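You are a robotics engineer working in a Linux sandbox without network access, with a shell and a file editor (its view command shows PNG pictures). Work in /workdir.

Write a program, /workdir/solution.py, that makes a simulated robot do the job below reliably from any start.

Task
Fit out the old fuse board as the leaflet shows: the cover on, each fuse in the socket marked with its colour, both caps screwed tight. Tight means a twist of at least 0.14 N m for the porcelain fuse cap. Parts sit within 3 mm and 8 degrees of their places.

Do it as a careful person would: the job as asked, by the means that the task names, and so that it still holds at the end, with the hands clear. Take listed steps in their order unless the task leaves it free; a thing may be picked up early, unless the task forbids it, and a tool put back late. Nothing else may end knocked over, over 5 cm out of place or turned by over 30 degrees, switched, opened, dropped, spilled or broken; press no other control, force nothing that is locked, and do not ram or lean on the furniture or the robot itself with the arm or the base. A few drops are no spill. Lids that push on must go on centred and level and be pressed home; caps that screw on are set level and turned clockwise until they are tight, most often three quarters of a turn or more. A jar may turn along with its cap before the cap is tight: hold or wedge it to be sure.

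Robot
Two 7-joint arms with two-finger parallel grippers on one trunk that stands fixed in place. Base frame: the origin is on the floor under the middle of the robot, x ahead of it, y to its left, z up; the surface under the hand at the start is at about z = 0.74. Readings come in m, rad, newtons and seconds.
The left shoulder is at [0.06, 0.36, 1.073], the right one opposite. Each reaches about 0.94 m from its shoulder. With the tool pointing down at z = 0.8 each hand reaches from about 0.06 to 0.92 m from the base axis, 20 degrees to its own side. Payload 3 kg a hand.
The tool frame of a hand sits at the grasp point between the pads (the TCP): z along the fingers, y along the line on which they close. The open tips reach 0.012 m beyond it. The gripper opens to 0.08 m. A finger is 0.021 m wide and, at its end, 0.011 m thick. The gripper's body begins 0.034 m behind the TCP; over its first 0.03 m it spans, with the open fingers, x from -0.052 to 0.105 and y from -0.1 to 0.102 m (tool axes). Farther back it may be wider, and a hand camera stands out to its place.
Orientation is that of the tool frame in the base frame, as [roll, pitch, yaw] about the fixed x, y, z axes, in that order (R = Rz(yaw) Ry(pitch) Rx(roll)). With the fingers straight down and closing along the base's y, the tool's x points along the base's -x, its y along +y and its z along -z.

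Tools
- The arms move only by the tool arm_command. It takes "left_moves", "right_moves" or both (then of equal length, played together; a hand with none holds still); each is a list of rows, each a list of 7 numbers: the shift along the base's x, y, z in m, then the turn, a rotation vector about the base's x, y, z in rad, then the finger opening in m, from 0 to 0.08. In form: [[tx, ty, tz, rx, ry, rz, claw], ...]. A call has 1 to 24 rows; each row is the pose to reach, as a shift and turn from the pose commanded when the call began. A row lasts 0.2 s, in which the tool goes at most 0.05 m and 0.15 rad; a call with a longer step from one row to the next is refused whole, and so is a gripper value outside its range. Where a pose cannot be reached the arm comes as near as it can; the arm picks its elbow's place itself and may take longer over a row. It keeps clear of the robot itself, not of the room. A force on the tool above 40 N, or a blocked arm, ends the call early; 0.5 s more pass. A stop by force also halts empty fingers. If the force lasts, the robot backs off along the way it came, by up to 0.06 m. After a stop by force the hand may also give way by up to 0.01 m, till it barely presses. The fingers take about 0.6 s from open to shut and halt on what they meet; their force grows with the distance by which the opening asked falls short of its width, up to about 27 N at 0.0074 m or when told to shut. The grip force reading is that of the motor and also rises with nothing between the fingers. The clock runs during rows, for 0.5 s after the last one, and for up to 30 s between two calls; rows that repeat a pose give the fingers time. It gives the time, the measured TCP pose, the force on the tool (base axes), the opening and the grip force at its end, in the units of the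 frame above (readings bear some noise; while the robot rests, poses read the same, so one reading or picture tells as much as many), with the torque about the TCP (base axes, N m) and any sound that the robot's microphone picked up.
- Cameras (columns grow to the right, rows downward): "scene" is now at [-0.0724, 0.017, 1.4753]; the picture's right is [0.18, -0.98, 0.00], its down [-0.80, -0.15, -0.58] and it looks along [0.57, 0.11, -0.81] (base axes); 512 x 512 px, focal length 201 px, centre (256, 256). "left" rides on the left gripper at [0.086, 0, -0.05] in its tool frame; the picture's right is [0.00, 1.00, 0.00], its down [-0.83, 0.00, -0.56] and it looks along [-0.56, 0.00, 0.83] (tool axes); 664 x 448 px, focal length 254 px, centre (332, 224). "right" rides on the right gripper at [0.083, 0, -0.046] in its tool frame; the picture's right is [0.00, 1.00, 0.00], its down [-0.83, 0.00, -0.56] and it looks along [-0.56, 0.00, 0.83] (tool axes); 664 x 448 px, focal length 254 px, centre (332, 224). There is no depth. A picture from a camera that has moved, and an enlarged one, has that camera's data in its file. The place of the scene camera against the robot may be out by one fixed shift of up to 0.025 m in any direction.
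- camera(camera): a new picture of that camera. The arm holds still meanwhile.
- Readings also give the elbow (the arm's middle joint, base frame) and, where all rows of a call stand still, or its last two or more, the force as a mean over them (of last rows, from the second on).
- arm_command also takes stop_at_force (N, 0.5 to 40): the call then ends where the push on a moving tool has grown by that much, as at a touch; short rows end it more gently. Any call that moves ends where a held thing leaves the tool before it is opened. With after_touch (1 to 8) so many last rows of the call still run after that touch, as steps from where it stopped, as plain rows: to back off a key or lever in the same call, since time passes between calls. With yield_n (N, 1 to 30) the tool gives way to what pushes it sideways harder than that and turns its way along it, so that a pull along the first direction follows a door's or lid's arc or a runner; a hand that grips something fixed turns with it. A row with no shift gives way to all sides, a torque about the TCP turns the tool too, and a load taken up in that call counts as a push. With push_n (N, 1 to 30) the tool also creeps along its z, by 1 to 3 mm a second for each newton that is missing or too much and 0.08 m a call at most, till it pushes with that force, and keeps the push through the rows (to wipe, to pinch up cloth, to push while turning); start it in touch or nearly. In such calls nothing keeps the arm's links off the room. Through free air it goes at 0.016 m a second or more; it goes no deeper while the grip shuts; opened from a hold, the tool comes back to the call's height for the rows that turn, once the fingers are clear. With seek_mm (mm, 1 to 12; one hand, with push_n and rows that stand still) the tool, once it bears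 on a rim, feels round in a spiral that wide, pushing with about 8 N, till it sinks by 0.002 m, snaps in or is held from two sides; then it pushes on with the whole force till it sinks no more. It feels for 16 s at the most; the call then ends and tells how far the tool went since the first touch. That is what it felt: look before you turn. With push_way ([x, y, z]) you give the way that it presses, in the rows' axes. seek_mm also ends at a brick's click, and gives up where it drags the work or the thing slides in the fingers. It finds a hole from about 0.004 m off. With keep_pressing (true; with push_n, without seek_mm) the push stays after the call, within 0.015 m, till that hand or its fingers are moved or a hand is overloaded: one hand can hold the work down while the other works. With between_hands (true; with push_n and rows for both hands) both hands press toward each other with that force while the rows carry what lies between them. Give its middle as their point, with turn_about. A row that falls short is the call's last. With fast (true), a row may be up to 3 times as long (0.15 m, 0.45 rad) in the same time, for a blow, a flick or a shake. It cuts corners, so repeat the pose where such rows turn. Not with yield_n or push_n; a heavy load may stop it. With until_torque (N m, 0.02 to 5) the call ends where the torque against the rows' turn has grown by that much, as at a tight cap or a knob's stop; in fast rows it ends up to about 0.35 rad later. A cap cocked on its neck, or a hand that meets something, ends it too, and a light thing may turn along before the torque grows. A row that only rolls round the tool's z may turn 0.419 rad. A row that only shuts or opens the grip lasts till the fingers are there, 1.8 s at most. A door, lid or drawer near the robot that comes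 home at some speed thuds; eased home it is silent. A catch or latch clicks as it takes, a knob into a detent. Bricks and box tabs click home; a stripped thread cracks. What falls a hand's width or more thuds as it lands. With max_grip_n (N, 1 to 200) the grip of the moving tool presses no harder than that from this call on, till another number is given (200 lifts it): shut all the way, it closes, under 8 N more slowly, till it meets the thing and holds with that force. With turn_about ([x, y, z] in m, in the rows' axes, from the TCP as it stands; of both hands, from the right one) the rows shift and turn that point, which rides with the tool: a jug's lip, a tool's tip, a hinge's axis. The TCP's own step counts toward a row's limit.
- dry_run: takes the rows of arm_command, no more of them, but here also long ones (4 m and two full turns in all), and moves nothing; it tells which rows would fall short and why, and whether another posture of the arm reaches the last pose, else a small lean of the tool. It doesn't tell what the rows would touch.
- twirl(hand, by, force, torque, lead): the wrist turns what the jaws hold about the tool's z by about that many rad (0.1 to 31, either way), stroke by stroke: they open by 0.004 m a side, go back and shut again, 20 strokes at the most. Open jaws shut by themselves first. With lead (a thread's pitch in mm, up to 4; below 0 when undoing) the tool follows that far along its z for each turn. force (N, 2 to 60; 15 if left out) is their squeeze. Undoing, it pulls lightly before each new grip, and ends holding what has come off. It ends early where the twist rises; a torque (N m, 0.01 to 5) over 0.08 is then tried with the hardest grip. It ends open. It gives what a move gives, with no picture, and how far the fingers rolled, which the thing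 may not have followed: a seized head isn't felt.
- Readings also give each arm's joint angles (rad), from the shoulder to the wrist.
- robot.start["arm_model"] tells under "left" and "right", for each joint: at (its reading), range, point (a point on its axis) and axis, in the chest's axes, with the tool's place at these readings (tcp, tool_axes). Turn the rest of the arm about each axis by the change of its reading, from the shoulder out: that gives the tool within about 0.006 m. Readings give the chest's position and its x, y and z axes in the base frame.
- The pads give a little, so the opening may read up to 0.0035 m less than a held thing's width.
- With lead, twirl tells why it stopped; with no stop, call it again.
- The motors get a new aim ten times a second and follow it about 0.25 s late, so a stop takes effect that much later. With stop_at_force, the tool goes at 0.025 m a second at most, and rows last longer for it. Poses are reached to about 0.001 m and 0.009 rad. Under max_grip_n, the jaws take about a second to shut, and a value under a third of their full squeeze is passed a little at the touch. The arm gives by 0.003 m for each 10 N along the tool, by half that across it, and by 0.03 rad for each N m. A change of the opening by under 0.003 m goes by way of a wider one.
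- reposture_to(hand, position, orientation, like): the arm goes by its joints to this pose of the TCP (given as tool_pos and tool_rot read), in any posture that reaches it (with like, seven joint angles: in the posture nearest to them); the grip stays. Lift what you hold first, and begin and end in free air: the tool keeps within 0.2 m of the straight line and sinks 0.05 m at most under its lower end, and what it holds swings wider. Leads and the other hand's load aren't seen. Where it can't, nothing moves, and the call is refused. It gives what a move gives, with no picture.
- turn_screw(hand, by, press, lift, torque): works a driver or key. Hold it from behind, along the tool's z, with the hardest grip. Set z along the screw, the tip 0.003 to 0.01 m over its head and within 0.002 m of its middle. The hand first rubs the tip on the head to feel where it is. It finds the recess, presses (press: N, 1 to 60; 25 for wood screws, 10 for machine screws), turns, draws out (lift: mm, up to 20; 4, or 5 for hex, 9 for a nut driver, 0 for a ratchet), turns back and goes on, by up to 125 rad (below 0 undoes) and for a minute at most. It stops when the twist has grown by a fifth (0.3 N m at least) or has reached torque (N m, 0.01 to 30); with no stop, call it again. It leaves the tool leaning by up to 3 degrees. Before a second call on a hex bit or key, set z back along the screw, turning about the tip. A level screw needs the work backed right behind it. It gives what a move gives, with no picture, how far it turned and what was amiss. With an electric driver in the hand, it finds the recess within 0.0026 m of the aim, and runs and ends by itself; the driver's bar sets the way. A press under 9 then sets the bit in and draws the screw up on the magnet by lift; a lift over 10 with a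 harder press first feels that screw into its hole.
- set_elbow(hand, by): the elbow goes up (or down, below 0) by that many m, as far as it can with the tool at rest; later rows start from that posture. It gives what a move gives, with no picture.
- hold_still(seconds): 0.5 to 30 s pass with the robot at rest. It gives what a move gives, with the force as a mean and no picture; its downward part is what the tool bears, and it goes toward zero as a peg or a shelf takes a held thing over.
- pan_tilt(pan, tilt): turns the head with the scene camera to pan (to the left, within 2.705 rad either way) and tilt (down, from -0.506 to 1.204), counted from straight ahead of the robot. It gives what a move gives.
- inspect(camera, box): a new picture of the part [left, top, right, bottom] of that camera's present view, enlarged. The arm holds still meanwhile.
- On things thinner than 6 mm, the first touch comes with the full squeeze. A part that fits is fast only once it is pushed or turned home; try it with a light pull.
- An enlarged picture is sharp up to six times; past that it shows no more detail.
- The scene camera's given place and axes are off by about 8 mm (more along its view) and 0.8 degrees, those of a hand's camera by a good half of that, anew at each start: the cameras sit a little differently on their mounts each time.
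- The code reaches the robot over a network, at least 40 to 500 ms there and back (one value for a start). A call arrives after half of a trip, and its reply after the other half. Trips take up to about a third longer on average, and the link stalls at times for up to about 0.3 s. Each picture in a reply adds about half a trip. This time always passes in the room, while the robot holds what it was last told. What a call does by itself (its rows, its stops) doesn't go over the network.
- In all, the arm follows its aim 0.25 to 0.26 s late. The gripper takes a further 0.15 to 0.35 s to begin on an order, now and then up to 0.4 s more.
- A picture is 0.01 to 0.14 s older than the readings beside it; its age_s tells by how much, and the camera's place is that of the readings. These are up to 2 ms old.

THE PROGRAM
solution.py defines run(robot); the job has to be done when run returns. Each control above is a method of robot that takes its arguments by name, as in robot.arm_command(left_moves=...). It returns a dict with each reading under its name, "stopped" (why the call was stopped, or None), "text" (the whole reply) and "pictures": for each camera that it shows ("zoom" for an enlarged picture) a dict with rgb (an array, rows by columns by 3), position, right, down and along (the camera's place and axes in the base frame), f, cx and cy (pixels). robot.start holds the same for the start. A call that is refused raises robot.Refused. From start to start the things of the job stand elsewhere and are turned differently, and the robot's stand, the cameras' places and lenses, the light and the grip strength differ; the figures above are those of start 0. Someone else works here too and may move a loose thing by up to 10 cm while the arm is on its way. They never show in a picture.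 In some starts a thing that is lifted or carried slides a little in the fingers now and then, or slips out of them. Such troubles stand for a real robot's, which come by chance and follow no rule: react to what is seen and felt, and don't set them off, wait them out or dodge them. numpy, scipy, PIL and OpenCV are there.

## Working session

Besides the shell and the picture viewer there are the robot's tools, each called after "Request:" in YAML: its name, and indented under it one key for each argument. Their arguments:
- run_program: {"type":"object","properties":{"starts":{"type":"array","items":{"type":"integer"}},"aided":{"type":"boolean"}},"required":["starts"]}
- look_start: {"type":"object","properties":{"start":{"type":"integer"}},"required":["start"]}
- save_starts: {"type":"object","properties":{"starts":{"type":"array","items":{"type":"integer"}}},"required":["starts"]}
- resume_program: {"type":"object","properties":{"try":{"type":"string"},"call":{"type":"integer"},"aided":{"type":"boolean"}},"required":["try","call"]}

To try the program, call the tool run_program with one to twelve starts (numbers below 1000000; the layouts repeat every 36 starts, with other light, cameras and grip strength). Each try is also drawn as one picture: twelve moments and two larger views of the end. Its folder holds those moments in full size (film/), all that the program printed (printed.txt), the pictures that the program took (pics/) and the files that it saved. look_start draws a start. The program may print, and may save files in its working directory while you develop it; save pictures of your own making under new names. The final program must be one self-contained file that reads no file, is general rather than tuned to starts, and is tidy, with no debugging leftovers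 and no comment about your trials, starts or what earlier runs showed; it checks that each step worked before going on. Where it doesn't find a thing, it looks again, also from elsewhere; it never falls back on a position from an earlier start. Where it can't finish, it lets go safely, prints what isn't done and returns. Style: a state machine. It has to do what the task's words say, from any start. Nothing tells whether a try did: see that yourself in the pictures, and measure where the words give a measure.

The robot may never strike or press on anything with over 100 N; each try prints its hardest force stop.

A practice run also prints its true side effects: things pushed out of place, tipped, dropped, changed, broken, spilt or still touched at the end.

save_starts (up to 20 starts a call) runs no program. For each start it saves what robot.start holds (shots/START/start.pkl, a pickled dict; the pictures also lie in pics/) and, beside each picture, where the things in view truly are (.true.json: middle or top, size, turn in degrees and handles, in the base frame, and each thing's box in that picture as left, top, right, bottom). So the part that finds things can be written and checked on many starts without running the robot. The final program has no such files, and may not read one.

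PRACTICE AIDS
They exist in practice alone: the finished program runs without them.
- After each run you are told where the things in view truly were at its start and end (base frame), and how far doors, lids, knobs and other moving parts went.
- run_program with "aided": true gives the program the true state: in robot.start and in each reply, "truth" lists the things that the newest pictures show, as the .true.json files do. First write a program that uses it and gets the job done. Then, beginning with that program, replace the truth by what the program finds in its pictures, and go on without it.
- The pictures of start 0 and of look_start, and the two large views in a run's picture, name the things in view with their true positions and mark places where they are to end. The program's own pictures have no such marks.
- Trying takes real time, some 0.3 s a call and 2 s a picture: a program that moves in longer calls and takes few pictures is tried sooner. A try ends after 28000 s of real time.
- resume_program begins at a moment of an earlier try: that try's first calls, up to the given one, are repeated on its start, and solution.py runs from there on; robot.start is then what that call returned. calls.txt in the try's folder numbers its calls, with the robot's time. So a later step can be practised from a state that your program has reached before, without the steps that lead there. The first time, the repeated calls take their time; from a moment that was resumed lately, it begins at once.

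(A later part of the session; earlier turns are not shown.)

View /tmp/m.png

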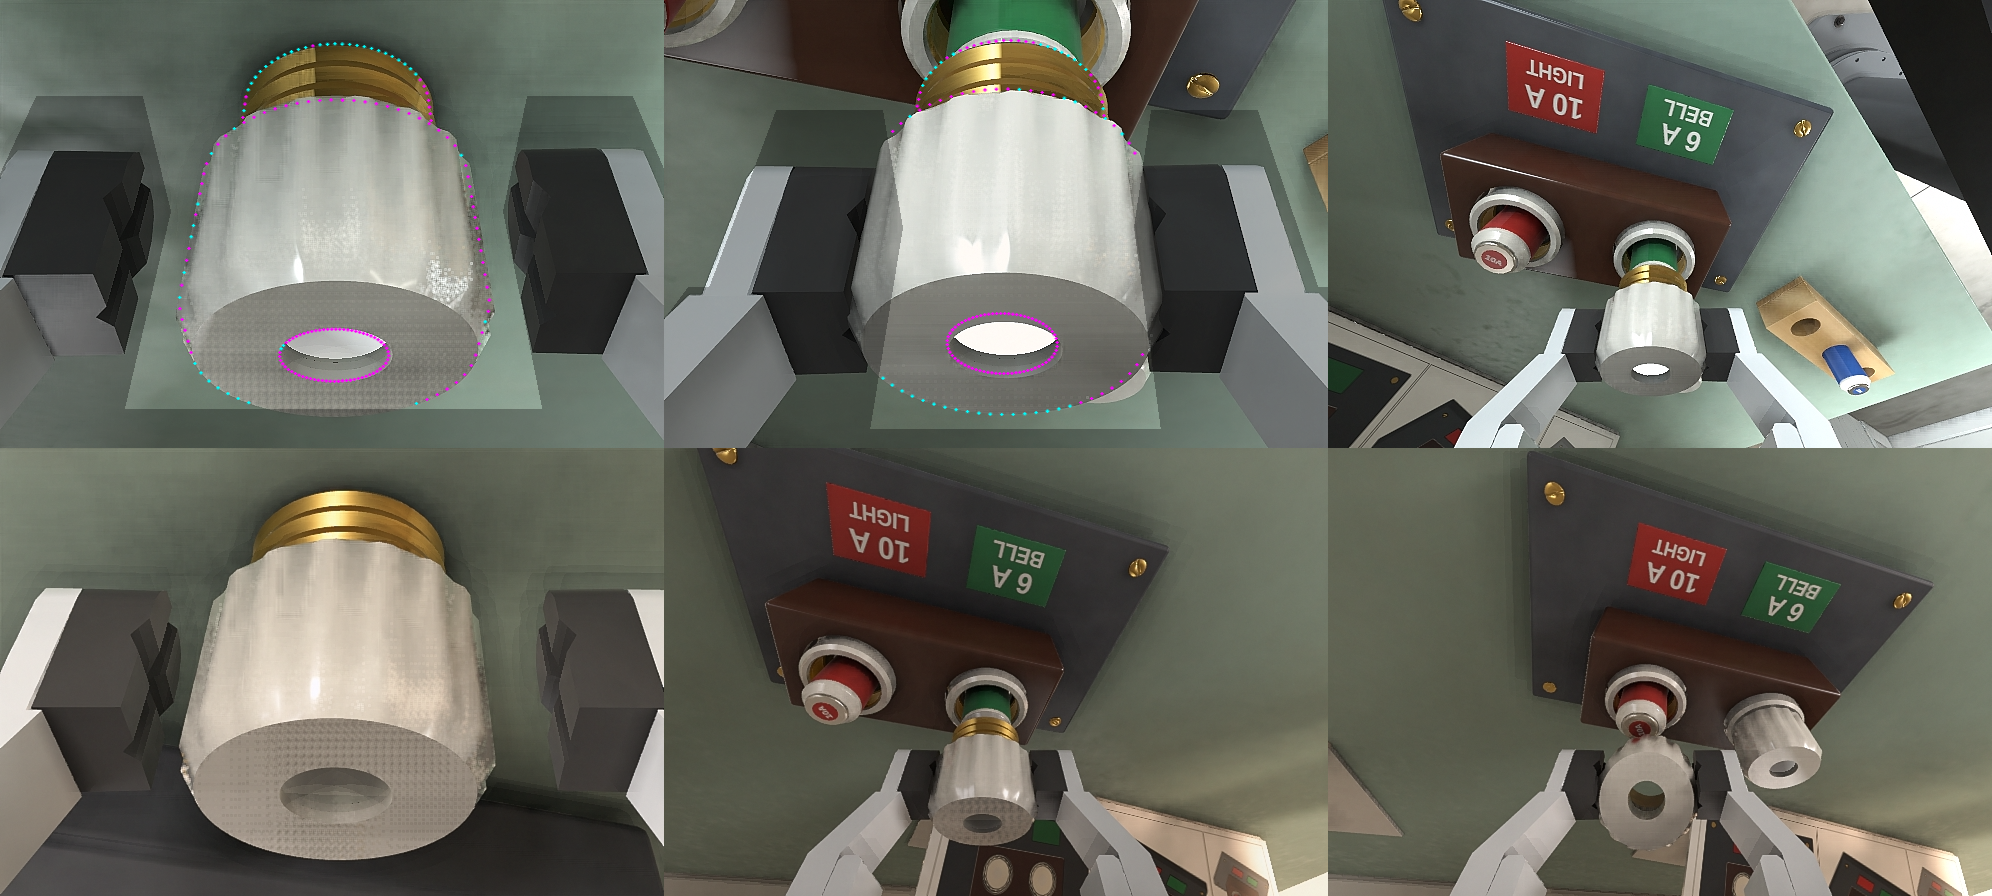

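```bash
cd /workdir && ./build.sh && wc -l src/* && ls && cat build.sh ed.py lg.sh dbg.py
```

```text
  157 src/a_shapes.py
  204 src/b_vision.py
  105 src/c_detect.py
   83 src/d_scene.py
  197 src/e_arm.py
   73 src/f_plan.py
  419 src/g_job.py
 1238 total
body.py
build.sh
dbg.py
devlib.py
ed.py
geo1.py
geo2.py
geo3.py
lay.py
lg.sh
m17r.npy
main.py
mont.py
ov.py
pics
plot6.py
runs
shapefit.py
shots
solution.py
src
start0
stat0.py
stat1.py
t1.py
t2.py
t3.py
t4.py
t5.py
t6.py
t7.py
t8.py
tl.py
tr.py
#!/bin/bash
cd /workdir; cat src/[a-z]_*.py > main.py; if [ "$1" = clean ]; then cp main.py solution.py; else cat main.py dbg.py > solution.py; fi
def sub(f,a,b):
    f='/workdir/src/'+f; s=open(f).read(); assert s.count(a)==1,(f,s.count(a),a); open(f,'w').write(s.replace(a,b))
def between(f,a,b,new):
    f='/workdir/src/'+f; s=open(f).read(); assert s.count(a)==1,(f,a); i=s.index(a); j=s.index(b,i+1); open(f,'w').write(s[:i]+new+s[j:])
#!/bin/bash
# lg.sh run from to : compact log
cut -c1-${4:-200} runs/$1/log.txt | sed -n "$2,$3p" | grep -v -E "arm_command 1 rows  pos.*Tz -?[0-9.]+ *$" | sed -e 's/arm_command //' -e 's/stopped in row/SIR/' -e 's/(right hand): //' -e 's/^      / /'


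# ---- development hooks
import pickle as _pickle, functools as _ft, time as _time
np.set_printoptions(precision=3, suppress=True, linewidth=200)
_count = [0]
_look = Arm.look
_log = open("log.txt", "w")
_job = [None]
def _p(*a):
    print(*a, file=_log); _log.flush()
def _saving_look(self, zoom_on=None):
    view = _look(self, zoom_on)
    j = _job[0]
    _pickle.dump(dict(rgb=np.uint8(view.rgb), focal=view.focal, centre=view.centre, given=view.given, tool=view.tool, gap=self.gap, mount=view.mount.copy(), side=self.side, t=self.readings["t"],
                      in_hand=j.in_hand, step=j.steps[:1], board=j.scene and (j.scene.board.pose, j.scene.board.shape)), open("v%03d.pkl" % _count[0], "wb"))
    _p("    v%03d" % _count[0], "zoom" if zoom_on is not None else "whole")
    _count[0] += 1
    return view
Arm.look = _saving_look
_call = Arm.call
def _logging_call(self, control, **a):
    r = _call(self, control, **a)
    rows = a.get(self.side + "_moves", [])
    _p("      %.1f %s %d rows %s pos %s gap %.4f F %s %s %s" % (r["t"], control, len(rows), {k: v for k, v in a.items() if not k.endswith("moves")} or "", np.round(self.pose[:3, 3], 4).tolist(), self.gap, str(r[self.side + "_ft_force"]) + " Tz %.2f" % self.twist, (r["stopped"] or "")[:90],
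        " | ".join(l for l in r["text"].split("\n") if any(w in l for w in ("short", "sound", "rolled", "since", "heard")))))
    return r
Arm.call = _logging_call
_fit = fit
def fit(thing, views, slack, start_within, *a, **k):
    before = thing.at.copy()
    _fit(thing, views, slack, start_within, *a, **k)
    import sys
    who = sys._getframe(1).f_code.co_name
    if who != "detect":
        _p("      fit[%s] %s score %.2f at %s moved %s tilt %.1f" % (who, thing.kind, thing.score, np.round(thing.at, 4).tolist(), np.round((thing.at - before) * 1000, 1), np.degrees(np.arccos(min(1, thing.pose[2, 2])))))
    return thing
def _wrap(name):
    f = getattr(Job, name)
    @_ft.wraps(f)
    def g(self):
        _job[0] = self
        _p("%.1f %s %s" % (self.arm.readings["t"], name.upper(), self.steps[:1])); t0 = _time.process_time()
        try:
            nxt = f(self)
        except Exception as e:
            _p("  !!", repr(e)); raise
        if name in ("survey", "search", "approach") and self.scene:
            _p("   loose:", [(t.kind, np.round(t.at[:2], 3).tolist(), round(t.score, 2)) for t in self.scene.loose])
        if name == "survey":
            _p("   leaflets:", [(np.round(t.at[:2], 3).tolist(), round(np.degrees(rotvec(t.pose)[2]))) for t in self.scene.leaflets], self.scene.labels, self.arm.mount * 1000)
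        if name == "choose" and self.plan:
            p = self.plan; _p("   plan: cost %.2f %s pick %s gripcost %.2f spot %s" % (p.cost, p.arm.side, p.arm.split(p.pick), p.grip.cost, None if p.spot is None else p.spot[:3, 3]))
        if _time.process_time() - t0 > 3: _p("   cpu %.1f" % (_time.process_time() - t0))
        return nxt
    setattr(Job, name, g)
for _n in "survey choose search approach grasp carry put_down insert check seat tighten next_step recover give_up finish".split():
    _wrap(_n)
```

```bash
cd /workdir && cat src/a_shapes.py src/b_vision.py
```

```text
"""Fit out the fuse board: the cover, the green fuse, the red fuse, then both caps.

Things are found with the hand cameras, by laying their known outlines on the pictures' edges. Each part is
looked at before it is gripped, measured in the fingers before it is put in, and looked at again in its place.
The job itself is the state machine Job at the end of this file.
"""
from dataclasses import dataclass
from functools import cached_property
from itertools import chain, product

import cv2
import numpy as np
from scipy.spatial import cKDTree
from scipy.spatial.transform import Rotation

MM = 0.001
TABLE = 0.74
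UP = np.array([0.0, 0.0, 1.0])


class Setback(Exception):
    """A step did not work out."""


# ---------------------------------------------------------------- poses (4 x 4 matrices)

def frame(shift=(0, 0, 0), turn=(0, 0, 0)):
    """The pose with this shift and rotation vector."""
    pose = np.eye(4)
    pose[:3, :3] = cv2.Rodrigues(np.array(turn, float))[0]
    pose[:3, 3] = shift
    return pose


def spin(angle):
    return frame(turn=angle * UP)


def raised(pose, by):
    return frame(by * UP) @ pose


def backed(pose, by):
    """A tool pose drawn back along its fingers."""
    return pose @ frame(-by * UP)


def inverse(pose):
    return np.linalg.inv(pose)


def apply(pose, points):
    return np.asarray(points) @ pose[:3, :3].T + pose[:3, 3]


def rotvec(pose):
    return Rotation.from_matrix(pose[:3, :3]).as_rotvec()


def unit(vectors):
    return vectors / (np.linalg.norm(vectors, axis=-1, keepdims=True) + 1e-12)


def distance(one, other):
    return float(np.linalg.norm(one - other))


def wrap(angle):
    return (angle + np.pi) % (2 * np.pi) - np.pi


def swing(start, end):
    """The rotation vector that turns one direction into another by the shortest way."""
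    normal = np.cross(start, end)
    return unit(normal) * np.arctan2(np.linalg.norm(normal), start @ end)


def pointing_down(at, yaw, tilt=0.0):
    """A tool pose. At yaw 0 the camera looks along +x; a positive tilt lifts the camera's side of the hand."""
    return frame(at, yaw * UP) @ frame(turn=(0, np.pi + tilt, 0))


# ---------------------------------------------------------------- shapes (mm, foot at z = 0)

def drum(material, *profile, at=(0, 0)):
    """A convex round piece, given by (radius, height) pairs."""
    angles = np.linspace(0, 2 * np.pi, 48, endpoint=False)
    circle = np.column_stack([np.cos(angles), np.sin(angles), 0 * angles])
    return material, np.vstack([circle * radius + (*at, z) for radius, z in profile]) * MM


def block(material, length, width, low, high, at=(0, 0), bevel=0):
    """A box with bevelled edges; points are spread over its top so that it can serve as an obstacle."""
    points = []
    for axis in range(3):
        half = np.array([length, width, high - low]) / 2 - bevel * (np.arange(3) != axis)
        points += product(*((-h, h) for h in half))
    points += product(*(np.linspace(-h, h, int(h / 4) + 2) for h in half[:2]), [half[2]])
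    return material, (np.array(points) + (*at, (low + high) / 2)) * MM


def fuse_shape(colour):
    return [drum("porcelain", (4.5, 6), (10.7, 12.4), (10.7, 19.6)),
            drum(colour, (10.75, 19.6), (10.75, 44.2)),
            drum("porcelain", (10.7, 44.2), (10.7, 45.7), (7, 50)),
            drum(colour, (4.6, 50.1))]


SOCKET_X, SOCKET_Y, LABEL_Y, SLAB_TOP, RIM_TOP = (-31, 31), 16, -38, 21, 62.2


def board_shape(labels=("green", "red"), covered=False):
    pieces = [block("slate", 200, 130, 1, SLAB_TOP, bevel=2.4)]
    pieces += [drum("brass", (4.1, 21), (2.5, 22.8), at=at) for at in product((-88, 88), (-53, 53))]
    if covered:
        pieces.append(block("brown", 122, 54, SLAB_TOP, 57, at=(0, SOCKET_Y), bevel=1.2))
    for x, colour in zip(SOCKET_X, labels):
        at = x, SOCKET_Y
        if not covered:
            pieces.append(drum("porcelain", (22, SLAB_TOP), (22, 41.4), (19, 50.3), at=at))
        pieces += [drum("porcelain", (19, 57 if covered else 50.3), (19, 61.2), (18, RIM_TOP), at=at),
                   drum("hollow", (14.5, 62), at=at), block(colour, 42, 28, 20.9, 21.1, at=(x, LABEL_Y))]
    return pieces


SHAPES = {
    "board": board_shape(),
    "cover": [block("brown", 122, 54, 0, 36, bevel=1.2)] + [drum("dark", (20, 36.1), at=(x, 0)) for x in SOCKET_X],
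    "green fuse": fuse_shape("green"),
    "red fuse": fuse_shape("red"),
    "cap": [drum("brass", (13.3, 0), (13.3, 13)), drum("porcelain", (17.1, 13), (17.2, 28.5), (15.1, 33)),
            drum("hollow", (5.8, 33.1))],
    "stand": [block("wood", 144, 44, 0, 26, bevel=1), drum("blue", (10.7, 26), (10.7, 50.2)),
              drum("porcelain", (10.7, 50.2), (10.7, 51.7), (7, 56)), drum("blue", (4.6, 56.1))],
    "leaflet": [("porcelain", np.array([(96.5 * x, 212 * y, 265 * (1 - abs(x)))
                                        for x, y in product(np.linspace(-1, 1, 41), np.linspace(-1, 1, 31))]) * MM)],
}


@dataclass(eq=False)
class Thing:
    kind: str
    pose: np.ndarray
    score: float = 0.0
    shape: list = None
    hidden_below: float = -1.0

    def __post_init__(self):
        self.shape = self.shape or SHAPES[self.kind]

    @property
    def at(self):
        return self.pose[:3, 3]

    @property
    def points(self):
        return apply(self.pose, np.vstack([points for _, points in self.shape]))


# ---------------------------------------------------------------- seeing

# Range of (lightness, greenness, warmth) of each material, against the table's own.
MATERIALS = {
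    "table": ((-1.0, 0.6), (-0.04, 0.05), (-0.08, 0.1)),
    "porcelain": ((-0.3, 1.2), (-0.14, -0.045), (-0.08, 0.14)),
    "slate": ((-1.6, -0.15), (-0.16, -0.055), (-0.22, 0.02)),
    "brown": ((-1.6, -0.15), (-0.28, -0.11), (0.06, 0.5)),
    "red": ((-1.0, 0.5), (-0.8, -0.22), (0.12, 0.8)),
    "green": ((-1.0, 0.4), (0.06, 0.6), (-0.3, 0.06)),
    "blue": ((-1.2, 0.3), (-0.3, -0.05), (-0.8, -0.2)),
    "brass": ((-1.0, 0.7), (-0.08, 0.2), (0.15, 0.7)),
    "wood": ((-0.5, 0.7), (-0.11, 0.03), (0.17, 0.5)),
    "dark": ((-2.6, -0.6), (-0.14, 0.08), (-0.15, 0.2)),
    "hollow": ((-2.0, 0.2), (-0.14, 0.1), (-0.15, 0.4)),
}
COLOUR_STEP = np.array([0.3, 0.04, 0.08])
TYPICAL = {name: np.mean(ranges, axis=1) / COLOUR_STEP for name, ranges in MATERIALS.items()}
OPPONENT = np.array([[0.33, 0.33, 0.33], [-3.0, 6.0, -3.0], [1.5, 0.0, -1.5]])
MASKED = 255
# What the hand hides of its own camera's picture: (inner y, outer y, z) of pad and finger, and the palm's edge.
FINGER_SECTIONS = ((0, 0.013, 0.014), (0, 0.013, -0.011)), ((0.002, 0.015, -0.008), (0.004, 0.036, -0.07))
PALM_EDGE = 0.7


def colour_features(rgb):
    red, green, blue = np.moveaxis(np.log(np.maximum(rgb, 0) + 8), -1, 0)
    return np.stack([(red + green + blue) / 3, green - (red + blue) / 2, (red - blue) / 2], -1)


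def sample(image, pixels, outside=0):
    """The image's values at (rows x columns x 2) pixel positions."""
    return cv2.remap(image, np.float32(pixels), None, cv2.INTER_LINEAR, borderValue=(outside,) * 3)


class View:
    """A hand camera's picture. mount, the correction of the camera's place, is shared by all its views."""

    def __init__(self, picture, tool, opening, mount):
        self.rgb = picture["rgb"].astype(np.float32)
        self.focal = picture["f"]
        self.centre = np.array([picture["cx"], picture["cy"]]) - 0.5
        axes = Rotation.from_matrix(np.column_stack([picture[k] for k in ("right", "down", "along")]))
        self.given = frame(picture["position"], axes.as_rotvec())
        self.tool, self.mount = tool, mount
        self.maps = {}
        self.masked = np.zeros(self.rgb.shape[:2], np.uint8)
        self.masked[max(0, int(self.centre[1] + PALM_EDGE * self.focal)):] = 1
        for side, section in product((-1, 1), FINGER_SECTIONS):
            self.hide(apply(tool, [(x, side * (opening / 2 + y), z) for inner, outer, z in section
                                   for x, y in product((-0.012, 0.012), (inner, outer))]))

    @property
    def pose(self):
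        return self.given @ frame(self.mount[:3], self.mount[3:])

    def project(self, points):
        pose = self.pose
        local = (points - pose[:3, 3]) @ pose[:3, :3]
        return self.centre + self.focal * local[..., :2] / np.maximum(local[..., 2:], 0.005)

    def hide(self, points):
        """Leave out of all searches what the picture shows between these points."""
        cv2.fillConvexPoly(self.masked, cv2.convexHull(np.int32(self.project(points))), 1)

    def shows(self, points):
        """For each point: is it in the picture, and not hidden?"""
        return sample(1 - np.float32(self.masked), self.project(points))

    def covers(self, thing, point):
        """Does the thing's outline enclose this point in the picture?"""
        outline = cv2.convexHull(np.float32(self.project(thing.points)))
        return cv2.pointPolygonTest(outline, self.project(point).tolist(), False) > 0

    @cached_property
    def colours(self):
        """Colour features of each pixel against those of the table round it."""
        features = colour_features(cv2.GaussianBlur(self.rgb, (0, 0), 0.8))
        coarse = features[::4, ::4]
        table = (np.abs(coarse[..., 1] - 0.12) < 0.05) & (coarse[..., 0] > np.median(coarse[..., 0]) - 0.7)
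        usual = np.median(coarse[table], axis=0) if table.any() else np.float32([4.8, 0.11, 0.04])
        weight = np.float32(table & (np.abs(coarse[..., 2] - usual[2]) < 0.12))
        local = cv2.GaussianBlur((coarse - usual) * weight[..., None], (0, 0), 9)
        local /= cv2.GaussianBlur(weight, (0, 0), 9)[..., None] + 0.03
        return features - usual - cv2.resize(local, features.shape[1::-1])

    def map(self, material):
        """How well each pixel fits a material, from 0 to 1."""
        if material not in self.maps:
            low, high = np.float32(MATERIALS[material]).T
            miss = (np.clip(self.colours, low, high) - self.colours) / np.float32(COLOUR_STEP)
            self.maps[material] = np.exp(-8 * (miss ** 2).sum(-1))
        return self.maps[material] * (1 - self.masked)

    def outlines(self, thing):
        """The thing's pieces from back to front: material, and the outline in its own axes and in pixels."""
        eye = apply(inverse(thing.pose), self.pose[:3, 3])
        found = []
        for material, points in thing.shape:
            pixels = self.project(apply(thing.pose, points))
            hull = cv2.convexHull(np.float32(pixels), returnPoints=False)[:, 0]
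            order = abs(eye[2] - (points[0, 2] + points[-1, 2]) / 2), np.linalg.norm(eye - points[0])
            found.append((order, material, points[hull], pixels[hull]))
        return [entry[1:] for entry in sorted(found, key=lambda entry: entry[0], reverse=True)]

    def draw(self, outlines):
        """An image of piece numbers; 0 is the background."""
        numbers = np.zeros(self.rgb.shape[:2], np.uint8)
        for number, (_, _, pixels) in enumerate(outlines, 1):
            cv2.fillConvexPoly(numbers, np.int32(np.clip(pixels, -3e4, 3e4) * 16), number, shift=4)
        numbers[self.masked > 0] = MASKED
        return numbers

    def edges(self, thing, reach, behind=None):
        """Search the picture across the thing's outlines, up to reach pixels to each side.

        Gives points of the thing, their normals in the picture, the pixels where their edges are, and how
        clear each edge is."""
        backdrop = self.outlines(behind) if behind else []
        outlines = backdrop + self.outlines(thing)
        numbers = self.draw(outlines)
        typical = np.array([TYPICAL[name] for name in ["table"] + [entry[0] for entry in outlines]])
        points, normals, owners = [], [], []
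        for number, (_, corners, pixels) in enumerate(outlines[len(backdrop):], len(backdrop) + 1):
            sides = np.roll(pixels, -1, axis=0) - pixels
            ends = np.r_[0, np.cumsum(np.linalg.norm(sides, axis=1))]
            marks = np.linspace(0, ends[-1], int(np.clip(ends[-1] / 4, 12, 90)), endpoint=False)
            side = np.minimum(np.searchsorted(ends, marks, "right"), len(sides)) - 1
            points.append(np.column_stack([np.interp(marks, ends, np.r_[c, c[0]]) for c in corners.T]))
            normals.append(unit(sides[side]) @ [[0, -1], [1, 0]])
            owners.append(np.full(len(marks), number))
        points, normals, owners = map(np.concatenate, (points, normals, owners))
        pixels = self.project(apply(thing.pose, points))
        across = pixels[:, None] + normals[:, None] * np.array([[-1.5], [2.0], [-reach - 3], [reach + 3]])
        beside = cv2.remap(numbers, np.float32(across), None, cv2.INTER_NEAREST, borderValue=MASKED)
        keep = (beside[:, 0] == owners) & (beside[:, 1] < owners) & (beside[:, 2:] != MASKED).all(1)
        contrast = typical[owners] - typical[beside[:, 1] * keep]
        keep &= (np.linalg.norm(contrast, axis=1) > 1) & (points[:, 2] > thing.hidden_below)
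        points, normals, pixels, contrast = points[keep], normals[keep], pixels[keep], unit(contrast[keep])
        if not keep.any():
            return points, normals, pixels, np.zeros(0)

        steps = np.arange(-reach - 3, reach + 4)
        line = pixels[:, None] + normals[:, None] * steps[:, None]
        aside = normals[:, None, ::-1] * (1, -1)
        profile = sum(sample(self.rgb, line + k * aside) for k in (-1, 0, 1)) / 3
        features = colour_features(profile) / COLOUR_STEP
        drop = features[:, 1:-5] + features[:, 2:-4] - features[:, 4:-2] - features[:, 5:-1]
        response = np.einsum("nkc,nc->nk", drop, contrast) / 2
        best = np.argmax(response * (1 - 0.4 * (steps[3:-3] / reach) ** 2), axis=1)
        rows = np.arange(len(best))
        window = profile[rows[:, None], best[:, None] + np.arange(7)] @ OPPONENT.T
        inner, outer = window[:, :2].mean(1), window[:, -2:].mean(1)
        share = np.einsum("nkc,nc->nk", window[:, 1:-1] - outer[:, None], inner - outer)
        share /= ((inner - outer) ** 2).sum(1, keepdims=True) + 1e-6
        offset = steps[3:-3][best] + np.clip(share.sum(1) - 2.5, -1.5, 1.5)
        return points, normals, pixels + normals * offset[:, None], np.clip(response[rows, best] - 0.4, 0, 1)


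def fit(thing, views, slack, start_within, axes=np.eye(4), behind=None, mount_slack=np.zeros(6)):
    """Move a thing until its outlines lie on the pictures' edges, and score the match.

    slack is how far it may stray along and about the axes (0: not at all); behind is a thing that it is seen
    against. With mount_slack the camera's mount is fitted as well."""
    slack = np.r_[slack, mount_slack]
    free = slack > 0
    mount, first_mount, first = views[0].mount, views[0].mount.copy(), thing.pose
    pivot = frame(thing.points.mean(0), rotvec(axes))
    change = np.zeros(12)

    def settle(values):
        change[free] = values * slack[free]
        thing.pose = pivot @ frame(change[:3], change[3:6]) @ inverse(pivot) @ first
        mount[:] = first_mount + change[6:]

    def misses():
        return np.concatenate([((view.project(apply(thing.pose, points)) - seen) * normals).sum(1)
                               for view, (points, normals, seen, _) in zip(views, found)])

    values = np.zeros(free.sum())
    scales = np.array([view.focal / distance(view.pose[:3, 3], pivot[:3, 3]) for view in views])
    for within in np.maximum(start_within * np.array([1, 0.6, 0.3, 0.15, 0]), 0.0006):
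        reaches = np.int32(np.clip(within * scales, 2, 30))
        found = [view.edges(thing, reach, behind) for view, reach in zip(views, reaches)]
        clear = np.concatenate([entry[3] for entry in found])
        if clear.sum() < 8:
            thing.score = 0.0
            return thing
        spread = np.concatenate([np.full(len(entry[3]), 0.3 * reach) for entry, reach in zip(found, reaches)])
        miss = misses()
        slopes = []
        for nudge in np.eye(len(values)) * 0.01:
            settle(values + nudge)
            slopes.append((misses() - miss) / 0.01)
        slopes, step = np.array(slopes), np.zeros(len(values))
        for _ in range(6):
            weight = 0.2 * clear / (spread ** 2 + (miss + step @ slopes) ** 2)
            step = -np.linalg.solve(slopes * weight @ slopes.T + np.eye(len(values)), slopes @ (weight * miss) + values)
        values += step
        settle(values)
    thing.score = float(np.mean(clear * (np.abs(misses()) < np.maximum(1.3, 2.5 * spread - 1))))
    return thing
```

```bash
cd /workdir && cat src/c_detect.py src/d_scene.py
```

```text
# For each kind: its telling material, the height and the radius of that patch, and the turns to try.
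CUES = {
    "board": ("slate", 0.02, 0.09, np.arange(0, 360, 10)),
    "cover": ("brown", 0.025, 0.055, np.arange(0, 180, 10)),
    "stand": ("blue", 0.04, 0.016, np.arange(0, 180, 10)),
    "green fuse": ("green", 0.034, 0.014, [0]),
    "red fuse": ("red", 0.034, 0.014, [0]),
    "cap": ("porcelain", 0.026, 0.017, [0]),
}
CELL = 0.003
GRID = np.stack(np.meshgrid(np.arange(0.1, 1.15, CELL), np.arange(-0.9, 0.65, CELL), [0.0]), -1)[:, :, 0]
DISC = np.array([spot for spot in product(np.linspace(-1, 1, 29), repeat=2) if np.hypot(*spot) <= 1])
ON_TABLE = np.array([0.01, 0.01, 0.004, 0, 0, 0.2])


def patches(view, material, height, radius):
    """Where on the table patches of a material stand out from it, the clearest first."""
    pixels = view.project(GRID + (TABLE + height) * UP)
    narrow, wide = ((int(factor * radius / CELL) | 1,) * 2 for factor in (1.7, 5))
    plan = sample(view.map(material), pixels)
    patch = cv2.blur(cv2.blur(plan, narrow), narrow) - 0.7 * cv2.blur(plan, wide)
    strength = patch * cv2.blur(sample(view.map("table"), pixels), wide) ** 2
    peaks = (patch == cv2.dilate(patch, np.ones(narrow))) & (strength > 0.005)
    return GRID[peaks][np.argsort(-strength[peaks])] + TABLE * UP


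def best_by_colour(view, kind, poses, spread):
    """Of these poses, each also shifted by up to spread, the one that the picture's colours suit best."""
    nudges = np.array(list(product(np.linspace(-spread, spread, 9), repeat=2))) @ np.eye(2, 3)
    outline = view.project(Thing(kind, poses[0]).points)
    probes = outline.mean(0) + 1.2 * np.linalg.norm(outline - outline.mean(0), axis=1).max() * DISC
    shifts = view.project(poses[0][:3, 3] + nudges) - view.project(poses[0][:3, 3])
    seen = {name: sample(view.map(name), probes[:, None] + shifts) * (2 if name in ("red", "green") else 1)
            for name in {"table"} | {material for material, _ in SHAPES[kind]}}
    matches = []
    for pose in poses:
        outlines = view.outlines(Thing(kind, pose))
        numbers = cv2.remap(view.draw(outlines), np.float32(probes[None]), None, cv2.INTER_NEAREST)[0]
        materials = ["table"] + [entry[0] for entry in outlines]
        matches.append(sum(seen[name][numbers == number].sum(0) for number, name in enumerate(materials)))
    pose, nudge = np.unravel_index(np.argmax(matches), np.shape(matches))
    return Thing(kind, frame(nudges[nudge]) @ poses[pose])


def share_in_view(view, thing):
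    return float(view.shows(thing.points[None]).mean())


def detect(view, kind):
    """The things of one kind that a picture shows on the table, the surest first."""
    material, height, radius, turns = CUES[kind]
    slack = ON_TABLE * (1, 1, 1, 1, 1, len(turns) > 1)
    found = []
    for place in patches(view, material, height, radius)[:3 if len(turns) > 1 else 6]:
        thing = best_by_colour(view, kind, [frame(place, np.radians(turn) * UP) for turn in turns], 0.01 + 0.3 * radius)
        if share_in_view(view, thing) > 0.6:
            fit(thing, [view], slack, 0.005 + 0.1 * radius)
            sight = thing.at - view.pose[:3, 3]
            thing.pose = frame(sight * (TABLE - thing.at[2]) / sight[2]) @ thing.pose
            found.append(thing)
    return sorted(found, key=lambda thing: -thing.score)


def survey_maps(views):
    """Two maps of the table, 1 where it is bare, -1 where not, 0 where unseen: by the pictures' mean, and by any."""
    points = GRID + TABLE * UP
    bare = np.array([sample(view.map("table"), view.project(points)) for view in views])
    seen = np.array([view.shows(points) for view in views])
    return (2 * bare - seen).sum(0) / np.maximum(seen.sum(0), 1), 2 * bare.max(0) - seen.max(0)


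def cells(points):
    return (points[..., :2] - GRID[0, 0, :2]) / CELL


def find_leaflets(plans, in_front):
    """The leaflets that face a point, found by the notch of their width that they leave in the bare table."""
    step = 0.005
    span = np.arange(-140, 141) * step
    patch = np.stack(np.meshgrid(span + 0.55, span, [0.0]), -1)[:, :, 0]
    depth, side = np.meshgrid(np.arange(-12, 13) * step, np.abs(np.arange(-50, 51)) * step)
    edge = np.float32(-np.sign(depth) * (np.abs(depth) < 0.027) * (side < 0.208))
    ends = np.float32((depth > 0) * (side > 0.213) * (side < 0.242))
    found = []
    for angle in np.radians(np.arange(-90, 91, 2)):
        points = apply(spin(angle), patch)
        edge_fit, ends_fit = (cv2.filter2D(sample(plan, cells(points)), -1, kernel / np.abs(kernel).sum())
                              for plan, kernel in zip(plans, (edge, ends)))
        score = (edge_fit + 0.3 * ends_fit) * (edge_fit > 0.55) * (ends_fit > 0.2)
        score *= patch[..., 0] > apply(spin(-angle), in_front)[0] + 0.05
        peaks = (score == cv2.dilate(score, np.ones((41, 41)))) & (score > 0.75)
        found += [Thing("leaflet", frame(foot + TABLE * UP, angle * UP) @ frame((0.0965, 0, 0)), value)
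                  for foot, value in zip(points[peaks], score[peaks])]
    return apart(found, 0.4)


def apart(things, distance):
    """The things without those that lie near a surer one."""
    kept = []
    for thing in sorted(things, key=lambda thing: -thing.score):
        if all(np.linalg.norm(thing.at - other.at) > distance for other in kept):
            kept.append(thing)
    return kept


# ---------------------------------------------------------------- what stands on the table

FAINT, SURE = 0.4, 0.6  # match scores: worth a closer look, and beyond doubt
FLAT = np.array([0.01, 0.01, 0, 0, 0, 0.1])
LOOSE_KINDS = "cover", "green fuse", "red fuse", "cap", "stand"


class Scene:
    """The board with what is fitted to it, the leaflets, and the loose things."""

    def __init__(self, board):
        self.board = board
        self.labels = "green", "red"
        self.fitted = {}
        self.leaflets, self.loose = [], []
        self.bare = np.zeros(GRID.shape[:2], np.float32)

    def survey(self, views):
        """Take stock from whole pictures of the board's surroundings."""
        spots = apply(self.board.pose, np.array([[(x + shift, LABEL_Y, SLAB_TOP) for x in SOCKET_X]
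                                                 for shift in (-18, 18)]) * MM)
        greenness = sum(sample(view.map("green") - view.map("red"), view.project(spots)).sum(0) for view in views)
        self.labels = ("green", "red") if greenness[0] > greenness[1] else ("red", "green")
        self.reshape_board()
        plans = survey_maps(views)
        self.bare = plans[0]
        self.leaflets = find_leaflets(plans, self.board.at)
        for view in views:
            self.note(view)

    def note(self, view):
        """Bring the loose things up to date with a whole picture."""
        self.loose = [thing for thing in self.loose if not shows_table_at(view, thing)]
        for kind in LOOSE_KINDS:
            for thing in detect(view, kind):
                if thing.score > FAINT and not any(view.covers(big, thing.at) for big in [self.board, *self.leaflets]):
                    if thing.score > SURE:
                        self.loose = [old for old in self.loose if old.kind != kind or distance(old.at, thing.at) > 0.02]
                    self.loose.append(thing)
        self.loose = apart(self.loose, 0.02)

    def follow_board(self, view):
        """Fit the board anew, wherever in the picture it now is; tells whether it was found."""
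        for guesses in (lambda: [self.board], lambda: detect(view, "board")):
            for guess in guesses():
                board = fit(Thing("board", guess.pose, shape=self.board.shape), [view], FLAT, 0.008)
                if board.score > SURE:
                    self.board = board
                    return True
        return False

    def place_on_board(self, label, height):
        """The pose over the socket with this label, or between both sockets for None."""
        x = SOCKET_X[self.labels.index(label)] if label else 0
        return self.board.pose @ frame((x * MM, SOCKET_Y * MM, height))

    def reshape_board(self):
        """Let the board's shape include the parts on it."""
        self.board.shape = board_shape(self.labels, covered=None in self.fitted)
        for label in set(self.fitted) - {None}:
            kind = self.fitted[label]
            seat = inverse(self.board.pose) @ self.place_on_board(label, PARTS[kind].seat)
            pieces = [(material, apply(seat, points)) for material, points in SHAPES[kind]]
            self.board.shape += [(material, np.maximum(points, (-1, -1, RIM_TOP * MM)))
                                 for material, points in pieces if points[:, 2].max() > RIM_TOP * MM]

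    def obstacles(self, but=None):
        return np.vstack([thing.points for thing in [self.board, *self.leaflets, *self.loose] if thing is not but])

    def free_spots(self, radius, but):
        """Places on the table with nothing within this radius, the nearest to the board first."""
        size = int(2 * (radius + 0.01) / CELL) | 1
        spots = GRID[::10, ::10][cv2.blur(self.bare, (size, size))[::10, ::10] > 0.85] + TABLE * UP
        spots = spots[cKDTree(self.obstacles(but)[:, :2]).query(spots[:, :2])[0] > radius + 0.02]
        return sorted(spots, key=lambda spot: distance(spot, self.board.at))


def shows_table_at(view, thing):
    """Does the picture show bare table where the thing should be?"""
    middle = thing.points.mean(0)
    return sample(view.map("table"), view.project((thing.points + middle)[None] / 2)).mean() > 0.75
```

```bash
cd /workdir && cat src/e_arm.py src/f_plan.py
```

```text
# ---------------------------------------------------------------- moving

ROW_SHIFT, ROW_TURN, MAX_ROWS = 0.045, 0.14, 24
TOUCH = 4  # N
OVER_ALL = 1.05  # a height of the TCP at which the hand clears the leaflets
# The hand as boxes (low and high corner, tool axes, y >= 0); the fingers' y counts from the pad's face.
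FINGER_BOXES = np.array([[(-11, 0, -9), (11, 12, 12)], [(-11, 2, -34), (11, 25, -9)]]) * MM
BODY_BOXES = np.array([[(-31, 0, -105), (31, 103, -34)], [(-53, 0, -90), (0, 22, -38)],
                       [(0, 0, -80), (106, 22, -34)], [(-52, 0, -270), (52, 52, -105)]]) * MM


def lowest(pose, boxes):
    """The height of these boxes' lowest corner over the TCP."""
    up = np.array([pose[2, 0], -abs(pose[2, 1]), pose[2, 2]])
    return (boxes.mean(1) @ up - np.ptp(boxes, axis=1) / 2 @ np.abs(up)).min()


class Arm:
    """One arm with its hand and camera. readings, the robot's latest, is shared with the other arm."""

    def __init__(self, robot, side, readings):
        self.robot, self.side, self.readings = robot, side, readings
        model = robot.start["arm_model"][side]
        self.shoulder = np.add(readings["chest position"], np.array(model["point"][0]) @ readings["chest axes"])
        low, high = model["range"][6]
        self.mid_roll, self.half_roll = -(low + high) / 2, (high - low) / 2
        self.resting = pointing_down(self.shoulder + (0.17, 0.19 * np.sign(self.shoulder[1]), 0.03), 0.0)
        self.opening = 0.08
        self.mount = np.zeros(6)
        self.calibrated = False
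        self.first_view = View(robot.start["pictures"][side], self.pose, self.gap, self.mount)
        self.camera = inverse(self.pose) @ self.first_view.given

    @property
    def pose(self):
        turn = Rotation.from_euler("xyz", self.readings[f"{self.side}_tool_rot"])
        return frame(self.readings[f"{self.side}_tool_pos"], turn.as_rotvec())

    @property
    def gap(self):
        return self.readings[f"{self.side}_opening"]

    @property
    def twist(self):
        return self.readings[f"{self.side}_ft_torque"][2]

    @property
    def height(self):
        return self.pose[2, 3]

    # -- what the arm can reach, and what it would touch

    def bearing(self, point):
        return np.arctan2(point[1] - self.shoulder[1], point[0] - self.shoulder[0])

    def split(self, pose):
        """A tool pose as bearing and distance from the shoulder, height, lean, and roll from mid range."""
        at, lean = pose[:3, 3], swing(-UP, pose[:3, 2])
        ahead = -(frame(turn=-lean) @ pose)[:3, 0]
        roll = wrap(np.arctan2(ahead[1], ahead[0]) - self.bearing(at) - self.mid_roll)
        return np.r_[self.bearing(at), distance(at[:2], self.shoulder[:2]), at[2], lean, roll]

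    def join(self, values):
        bearing, out, height, *lean, roll = values
        at = *(self.shoulder[:2] + out * np.array([np.cos(bearing), np.sin(bearing)])), height
        return frame(at, lean) @ pointing_down((0, 0, 0), bearing + self.mid_roll + roll)

    def wrist(self, pose):
        along = pose[:3, 2]
        flange = pose[:3, 3] - 0.207 * along
        out = flange - self.shoulder
        return flange - 0.088 * unit(out - (out @ along) * along)

    def overreach(self, pose):
        """By how much the pose is too far from the shoulder, and too near."""
        wrist = self.wrist(pose) - self.shoulder
        return np.linalg.norm(wrist) - 0.711, max(0.185 - np.linalg.norm(wrist), 0.13 - np.linalg.norm(wrist[:2]))

    def reaches(self, pose):
        return max(self.overreach(pose)) < 0 and abs(self.split(pose)[6]) < self.half_roll - 0.3

    def within_reach(self, pose):
        """The pose, moved level to or from the shoulder as far as the arm asks."""
        outward = unit((pose[:3, 3] - self.shoulder) * (1, 1, 0))
        for _ in range(60):
            far, near = self.overreach(pose)
            if max(far, near) < -0.02:
                break
            pose = frame(0.01 * np.sign(near - far) * outward) @ pose
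        return pose

    def clearance(self, pose, points, opening=None, load=None):
        """The least distance of hand and forearm from these points; below 0 if they would touch the table.

        The fingers count if their opening is given, and so does a load (its points in the tool's axes)."""
        boxes = BODY_BOXES if opening is None else np.vstack([BODY_BOXES, FINGER_BOXES + (0, opening / 2, 0)])
        if pose[2, 3] + lowest(pose, boxes) < TABLE + 0.002:
            return -1.0
        if load is not None:
            boxes = np.vstack([boxes, [(load.min(0), load.max(0))]])
        points = points[((points - pose[:3, 3]) ** 2).sum(1) < 0.16]
        local = apply(inverse(pose), points)
        local[:, 1] = np.abs(local[:, 1])
        outside = np.maximum(np.abs(local[:, None] - boxes.mean(1)) - np.ptp(boxes, axis=1) / 2, 0)
        wrist = self.wrist(pose)
        forearm = wrist + np.outer((0, 0.1, 0.2), unit(self.shoulder - wrist))
        return min(np.sqrt((outside ** 2).sum(-1).min(initial=1)),
                   np.sqrt(((points[:, None] - forearm) ** 2).sum(-1).min(initial=1)) - 0.085)

    def path(self, poses, step):
        """Close poses from the first of these through the others, round the shoulder and within the wrist's range."""
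        found = []
        for start, end in zip(map(self.split, poses), map(self.split, poses[1:])):
            length = np.linalg.norm((end - start) * (max(start[1], end[1]), 1, 1, 0.25, 0.25, 0.25, 0.25))
            found += map(self.join, np.linspace(start, end, int(length / step) + 2)[1:])
        return found

    def viewpoint(self, target, roll=0.0):
        """A tool pose over all things from which the camera faces the target, or as nearly as the arm can."""
        poses = []
        for tilt in (-0.2, 0.0, 0.2, 0.4):
            pose = pointing_down((0, 0, OVER_ALL), self.bearing(target) + roll, tilt)
            camera = pose @ self.camera
            seen = camera[:3, 3] + camera[:3, 2] * (target[2] - camera[2, 3]) / camera[2, 2]
            poses.append(frame(target - seen) @ pose)
        return self.within_reach(min(poses, key=lambda pose: max(*self.overreach(pose), -0.06)))

    # -- commands

    def call(self, control, **arguments):
        reply = getattr(self.robot, control)(**arguments)
        self.readings.update(reply)
        return reply

    def rows(self, rows, **options):
        """Play rows of shift and turn; tells whether the call was stopped."""
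        moves = [[*map(float, row), float(self.opening)] for row in rows]
        return bool(self.call("arm_command", **{f"{self.side}_moves": moves}, **options)["stopped"])

    def go(self, *poses, pace=1.0, **options):
        """Move through these poses; tells whether the move was stopped."""
        ahead = self.path([self.pose, *poses], 0.005)
        while ahead:
            start, rows = self.pose, [np.zeros(6)]
            steps = [np.r_[pose[:3, 3] - start[:3, 3], rotvec(pose @ inverse(start))] for pose in ahead]
            for done, step in enumerate(steps, 1):
                following = (steps[done] if done < len(steps) else np.inf) - rows[-1]
                if np.linalg.norm(following[:3]) > ROW_SHIFT * pace or np.linalg.norm(following[3:]) > ROW_TURN:
                    rows.append(step)
                    if len(rows) > MAX_ROWS or np.linalg.norm(step[3:]) > 2.9:
                        break
            if self.rows(rows[1:], **options):
                return True
            ahead = ahead[done:]
        return False

    def settle(self, pose, within):
        """Nudge the tool, which stops a little short after each move, until it is this near the pose."""
        for _ in range(7):
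            now = self.pose
            shift, turn = pose[:3, 3] - now[:3, 3], rotvec(pose @ inverse(now))
            if np.linalg.norm(shift) > 0.02 or np.linalg.norm(turn) > 0.12:
                raise Setback("the arm fell short of its pose")
            if np.linalg.norm(shift * (1, 1, 0.5)) < within and np.linalg.norm(turn) < 0.015:
                return
            self.rows([0.7 * np.r_[shift, turn * (np.linalg.norm(turn) > 0.008)]])

    def creep_to(self, height):
        """Sink slowly to this height, or until a touch."""
        depth = self.height - height
        steps = np.linspace(0, depth, int(np.clip(depth / 0.0015, 1, MAX_ROWS)) + 1)[1:]
        self.rows([(0, 0, -step, 0, 0, 0) for step in steps], stop_at_force=TOUCH)

    def screw(self, angle, step, lead=0.0, **options):
        """Turn clockwise (back, below 0) in rows of this step, sinking by lead per turn; tells whether stopped."""
        angles = np.linspace(0, angle, int(np.ceil(abs(angle) / step)) + 1)[1:]
        return self.rows([(0, 0, -lead * a / (2 * np.pi), 0, 0, -a) for a in angles], **options)

    def grip(self, opening):
        self.opening = opening
        self.rows([np.zeros(6)])

    def look(self, zoom_on=None):
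        """A new picture: the whole view, or enlarged so that it just holds these points."""
        if zoom_on is None:
            picture = self.robot.camera(camera=self.side)["pictures"][self.side]
        else:
            whole = self.first_view
            pixels = whole.project(apply(whole.tool @ inverse(self.pose), zoom_on))
            size = np.array(whole.rgb.shape[1::-1])
            half = size / 2 * np.clip((np.ptp(pixels, axis=0) / size).max() * 1.2, 0.25, 1)
            middle = np.clip((pixels.min(0) + pixels.max(0)) / 2, half, size - half)
            box = [int(value) for value in (*(middle - half), *(middle + half))]
            picture = self.robot.inspect(camera=self.side, box=box)["pictures"]["zoom"]
        return View(picture, self.pose, self.gap, self.mount)


# ---------------------------------------------------------------- the parts and how to hold them

@dataclass(frozen=True)
class Part:
    width: float  # between the pads
    tips: float  # height of the finger tips over its foot, to carry it
    tips_home: float  # the same, to press or screw it home
    seat: float  # height of its foot over the table when it is home
    stages: tuple  # heights over the seat at which it is lined up on its way in
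    spins: int  # how many turns about its axis are tried; each leaves it looking the same


FUSE = Part(0.0215, 0.029, 0.035, 0.029, (0.038, 0.014), 24)
PARTS = {"cover": Part(0.054, 0.014, 0.014, 0.021, (0.046, 0.01), 2), "green fuse": FUSE, "red fuse": FUSE,
         "cap": Part(0.034, 0.011, 0.013, 0.0525, (0.014,), 24)}
THREAD_DEPTH, THREAD_PITCH, STROKE, TIGHT_TWIST = 0.0085, 0.0036, 3.0, 0.19
HOVER, SPARE_OPENING, ROOMY = 0.06, 0.014, 0.025


@dataclass(eq=False)
class Grip:
    hold: np.ndarray  # the tool's pose in the part's axes
    width: float
    cost: float
    fits: bool = True  # False: the fingers are where the board will be

    @property
    def opening(self):
        return self.width + SPARE_OPENING


@dataclass(eq=False)
class Plan:
    cost: float
    arm: Arm
    part: Thing
    grip: Grip
    pick: np.ndarray
    spot: np.ndarray  # where the part is to be put down on the way; None if it goes straight to the board


def holding_at(tips, tilt=0.0, offset=0.0, yaw=0.0):
    """A hold that has the lowest corner of the fingers at this height over the part's foot."""
    hold = spin(yaw) @ pointing_down((offset, 0, 0), 0, tilt)
    return raised(hold, tips - lowest(hold, FINGER_BOXES))


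def grips(kind):
    """The ways to hold a part, the plainest first."""
    part = PARTS[kind]
    offsets = (0, 0.025, -0.025, 0.045, -0.045) if kind == "cover" else (0,)
    found = [Grip(holding_at(part.tips, tilt, offset), part.width, 1.5 * abs(tilt) + 10 * abs(offset))
             for tilt, offset in product((0, 0.2, -0.2, 0.4, 0.6), offsets)]
    if kind == "cover":  # through both holes, by the bridge between them
        found += [Grip(holding_at(0.019, tilt, 0, np.pi / 2), 0.029, 1 + tilt, False) for tilt in (0.4, 0.6, 0.75)]
    return sorted(found, key=lambda grip: grip.cost)


def best_pose(arm, kind, where, hold, obstacles, opening=None):
    """The cost of the best tool pose that holds a part standing there, and that pose."""
    best, roll_now = (np.inf, None), arm.split(arm.pose)[6]
    for angle in np.linspace(0, 2 * np.pi, PARTS[kind].spins, endpoint=False):
        pose = where @ spin(angle) @ hold
        roll = arm.split(pose)[6]
        cost = 0.06 * abs(roll) + 0.03 * abs(roll - roll_now) + 25 * max(0, max(arm.overreach(pose)) + 0.015)
        if cost < best[0] and arm.reaches(pose) and arm.reaches(raised(pose, 0.03)):
            gap = min(arm.clearance(backed(pose, back), obstacles, opening) for back in (0, HOVER / 2, HOVER))
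            cost += max(0, 1 - gap / ROOMY)
            if gap > 0.003 and cost < best[0]:
                best = cost, pose
    return best
```

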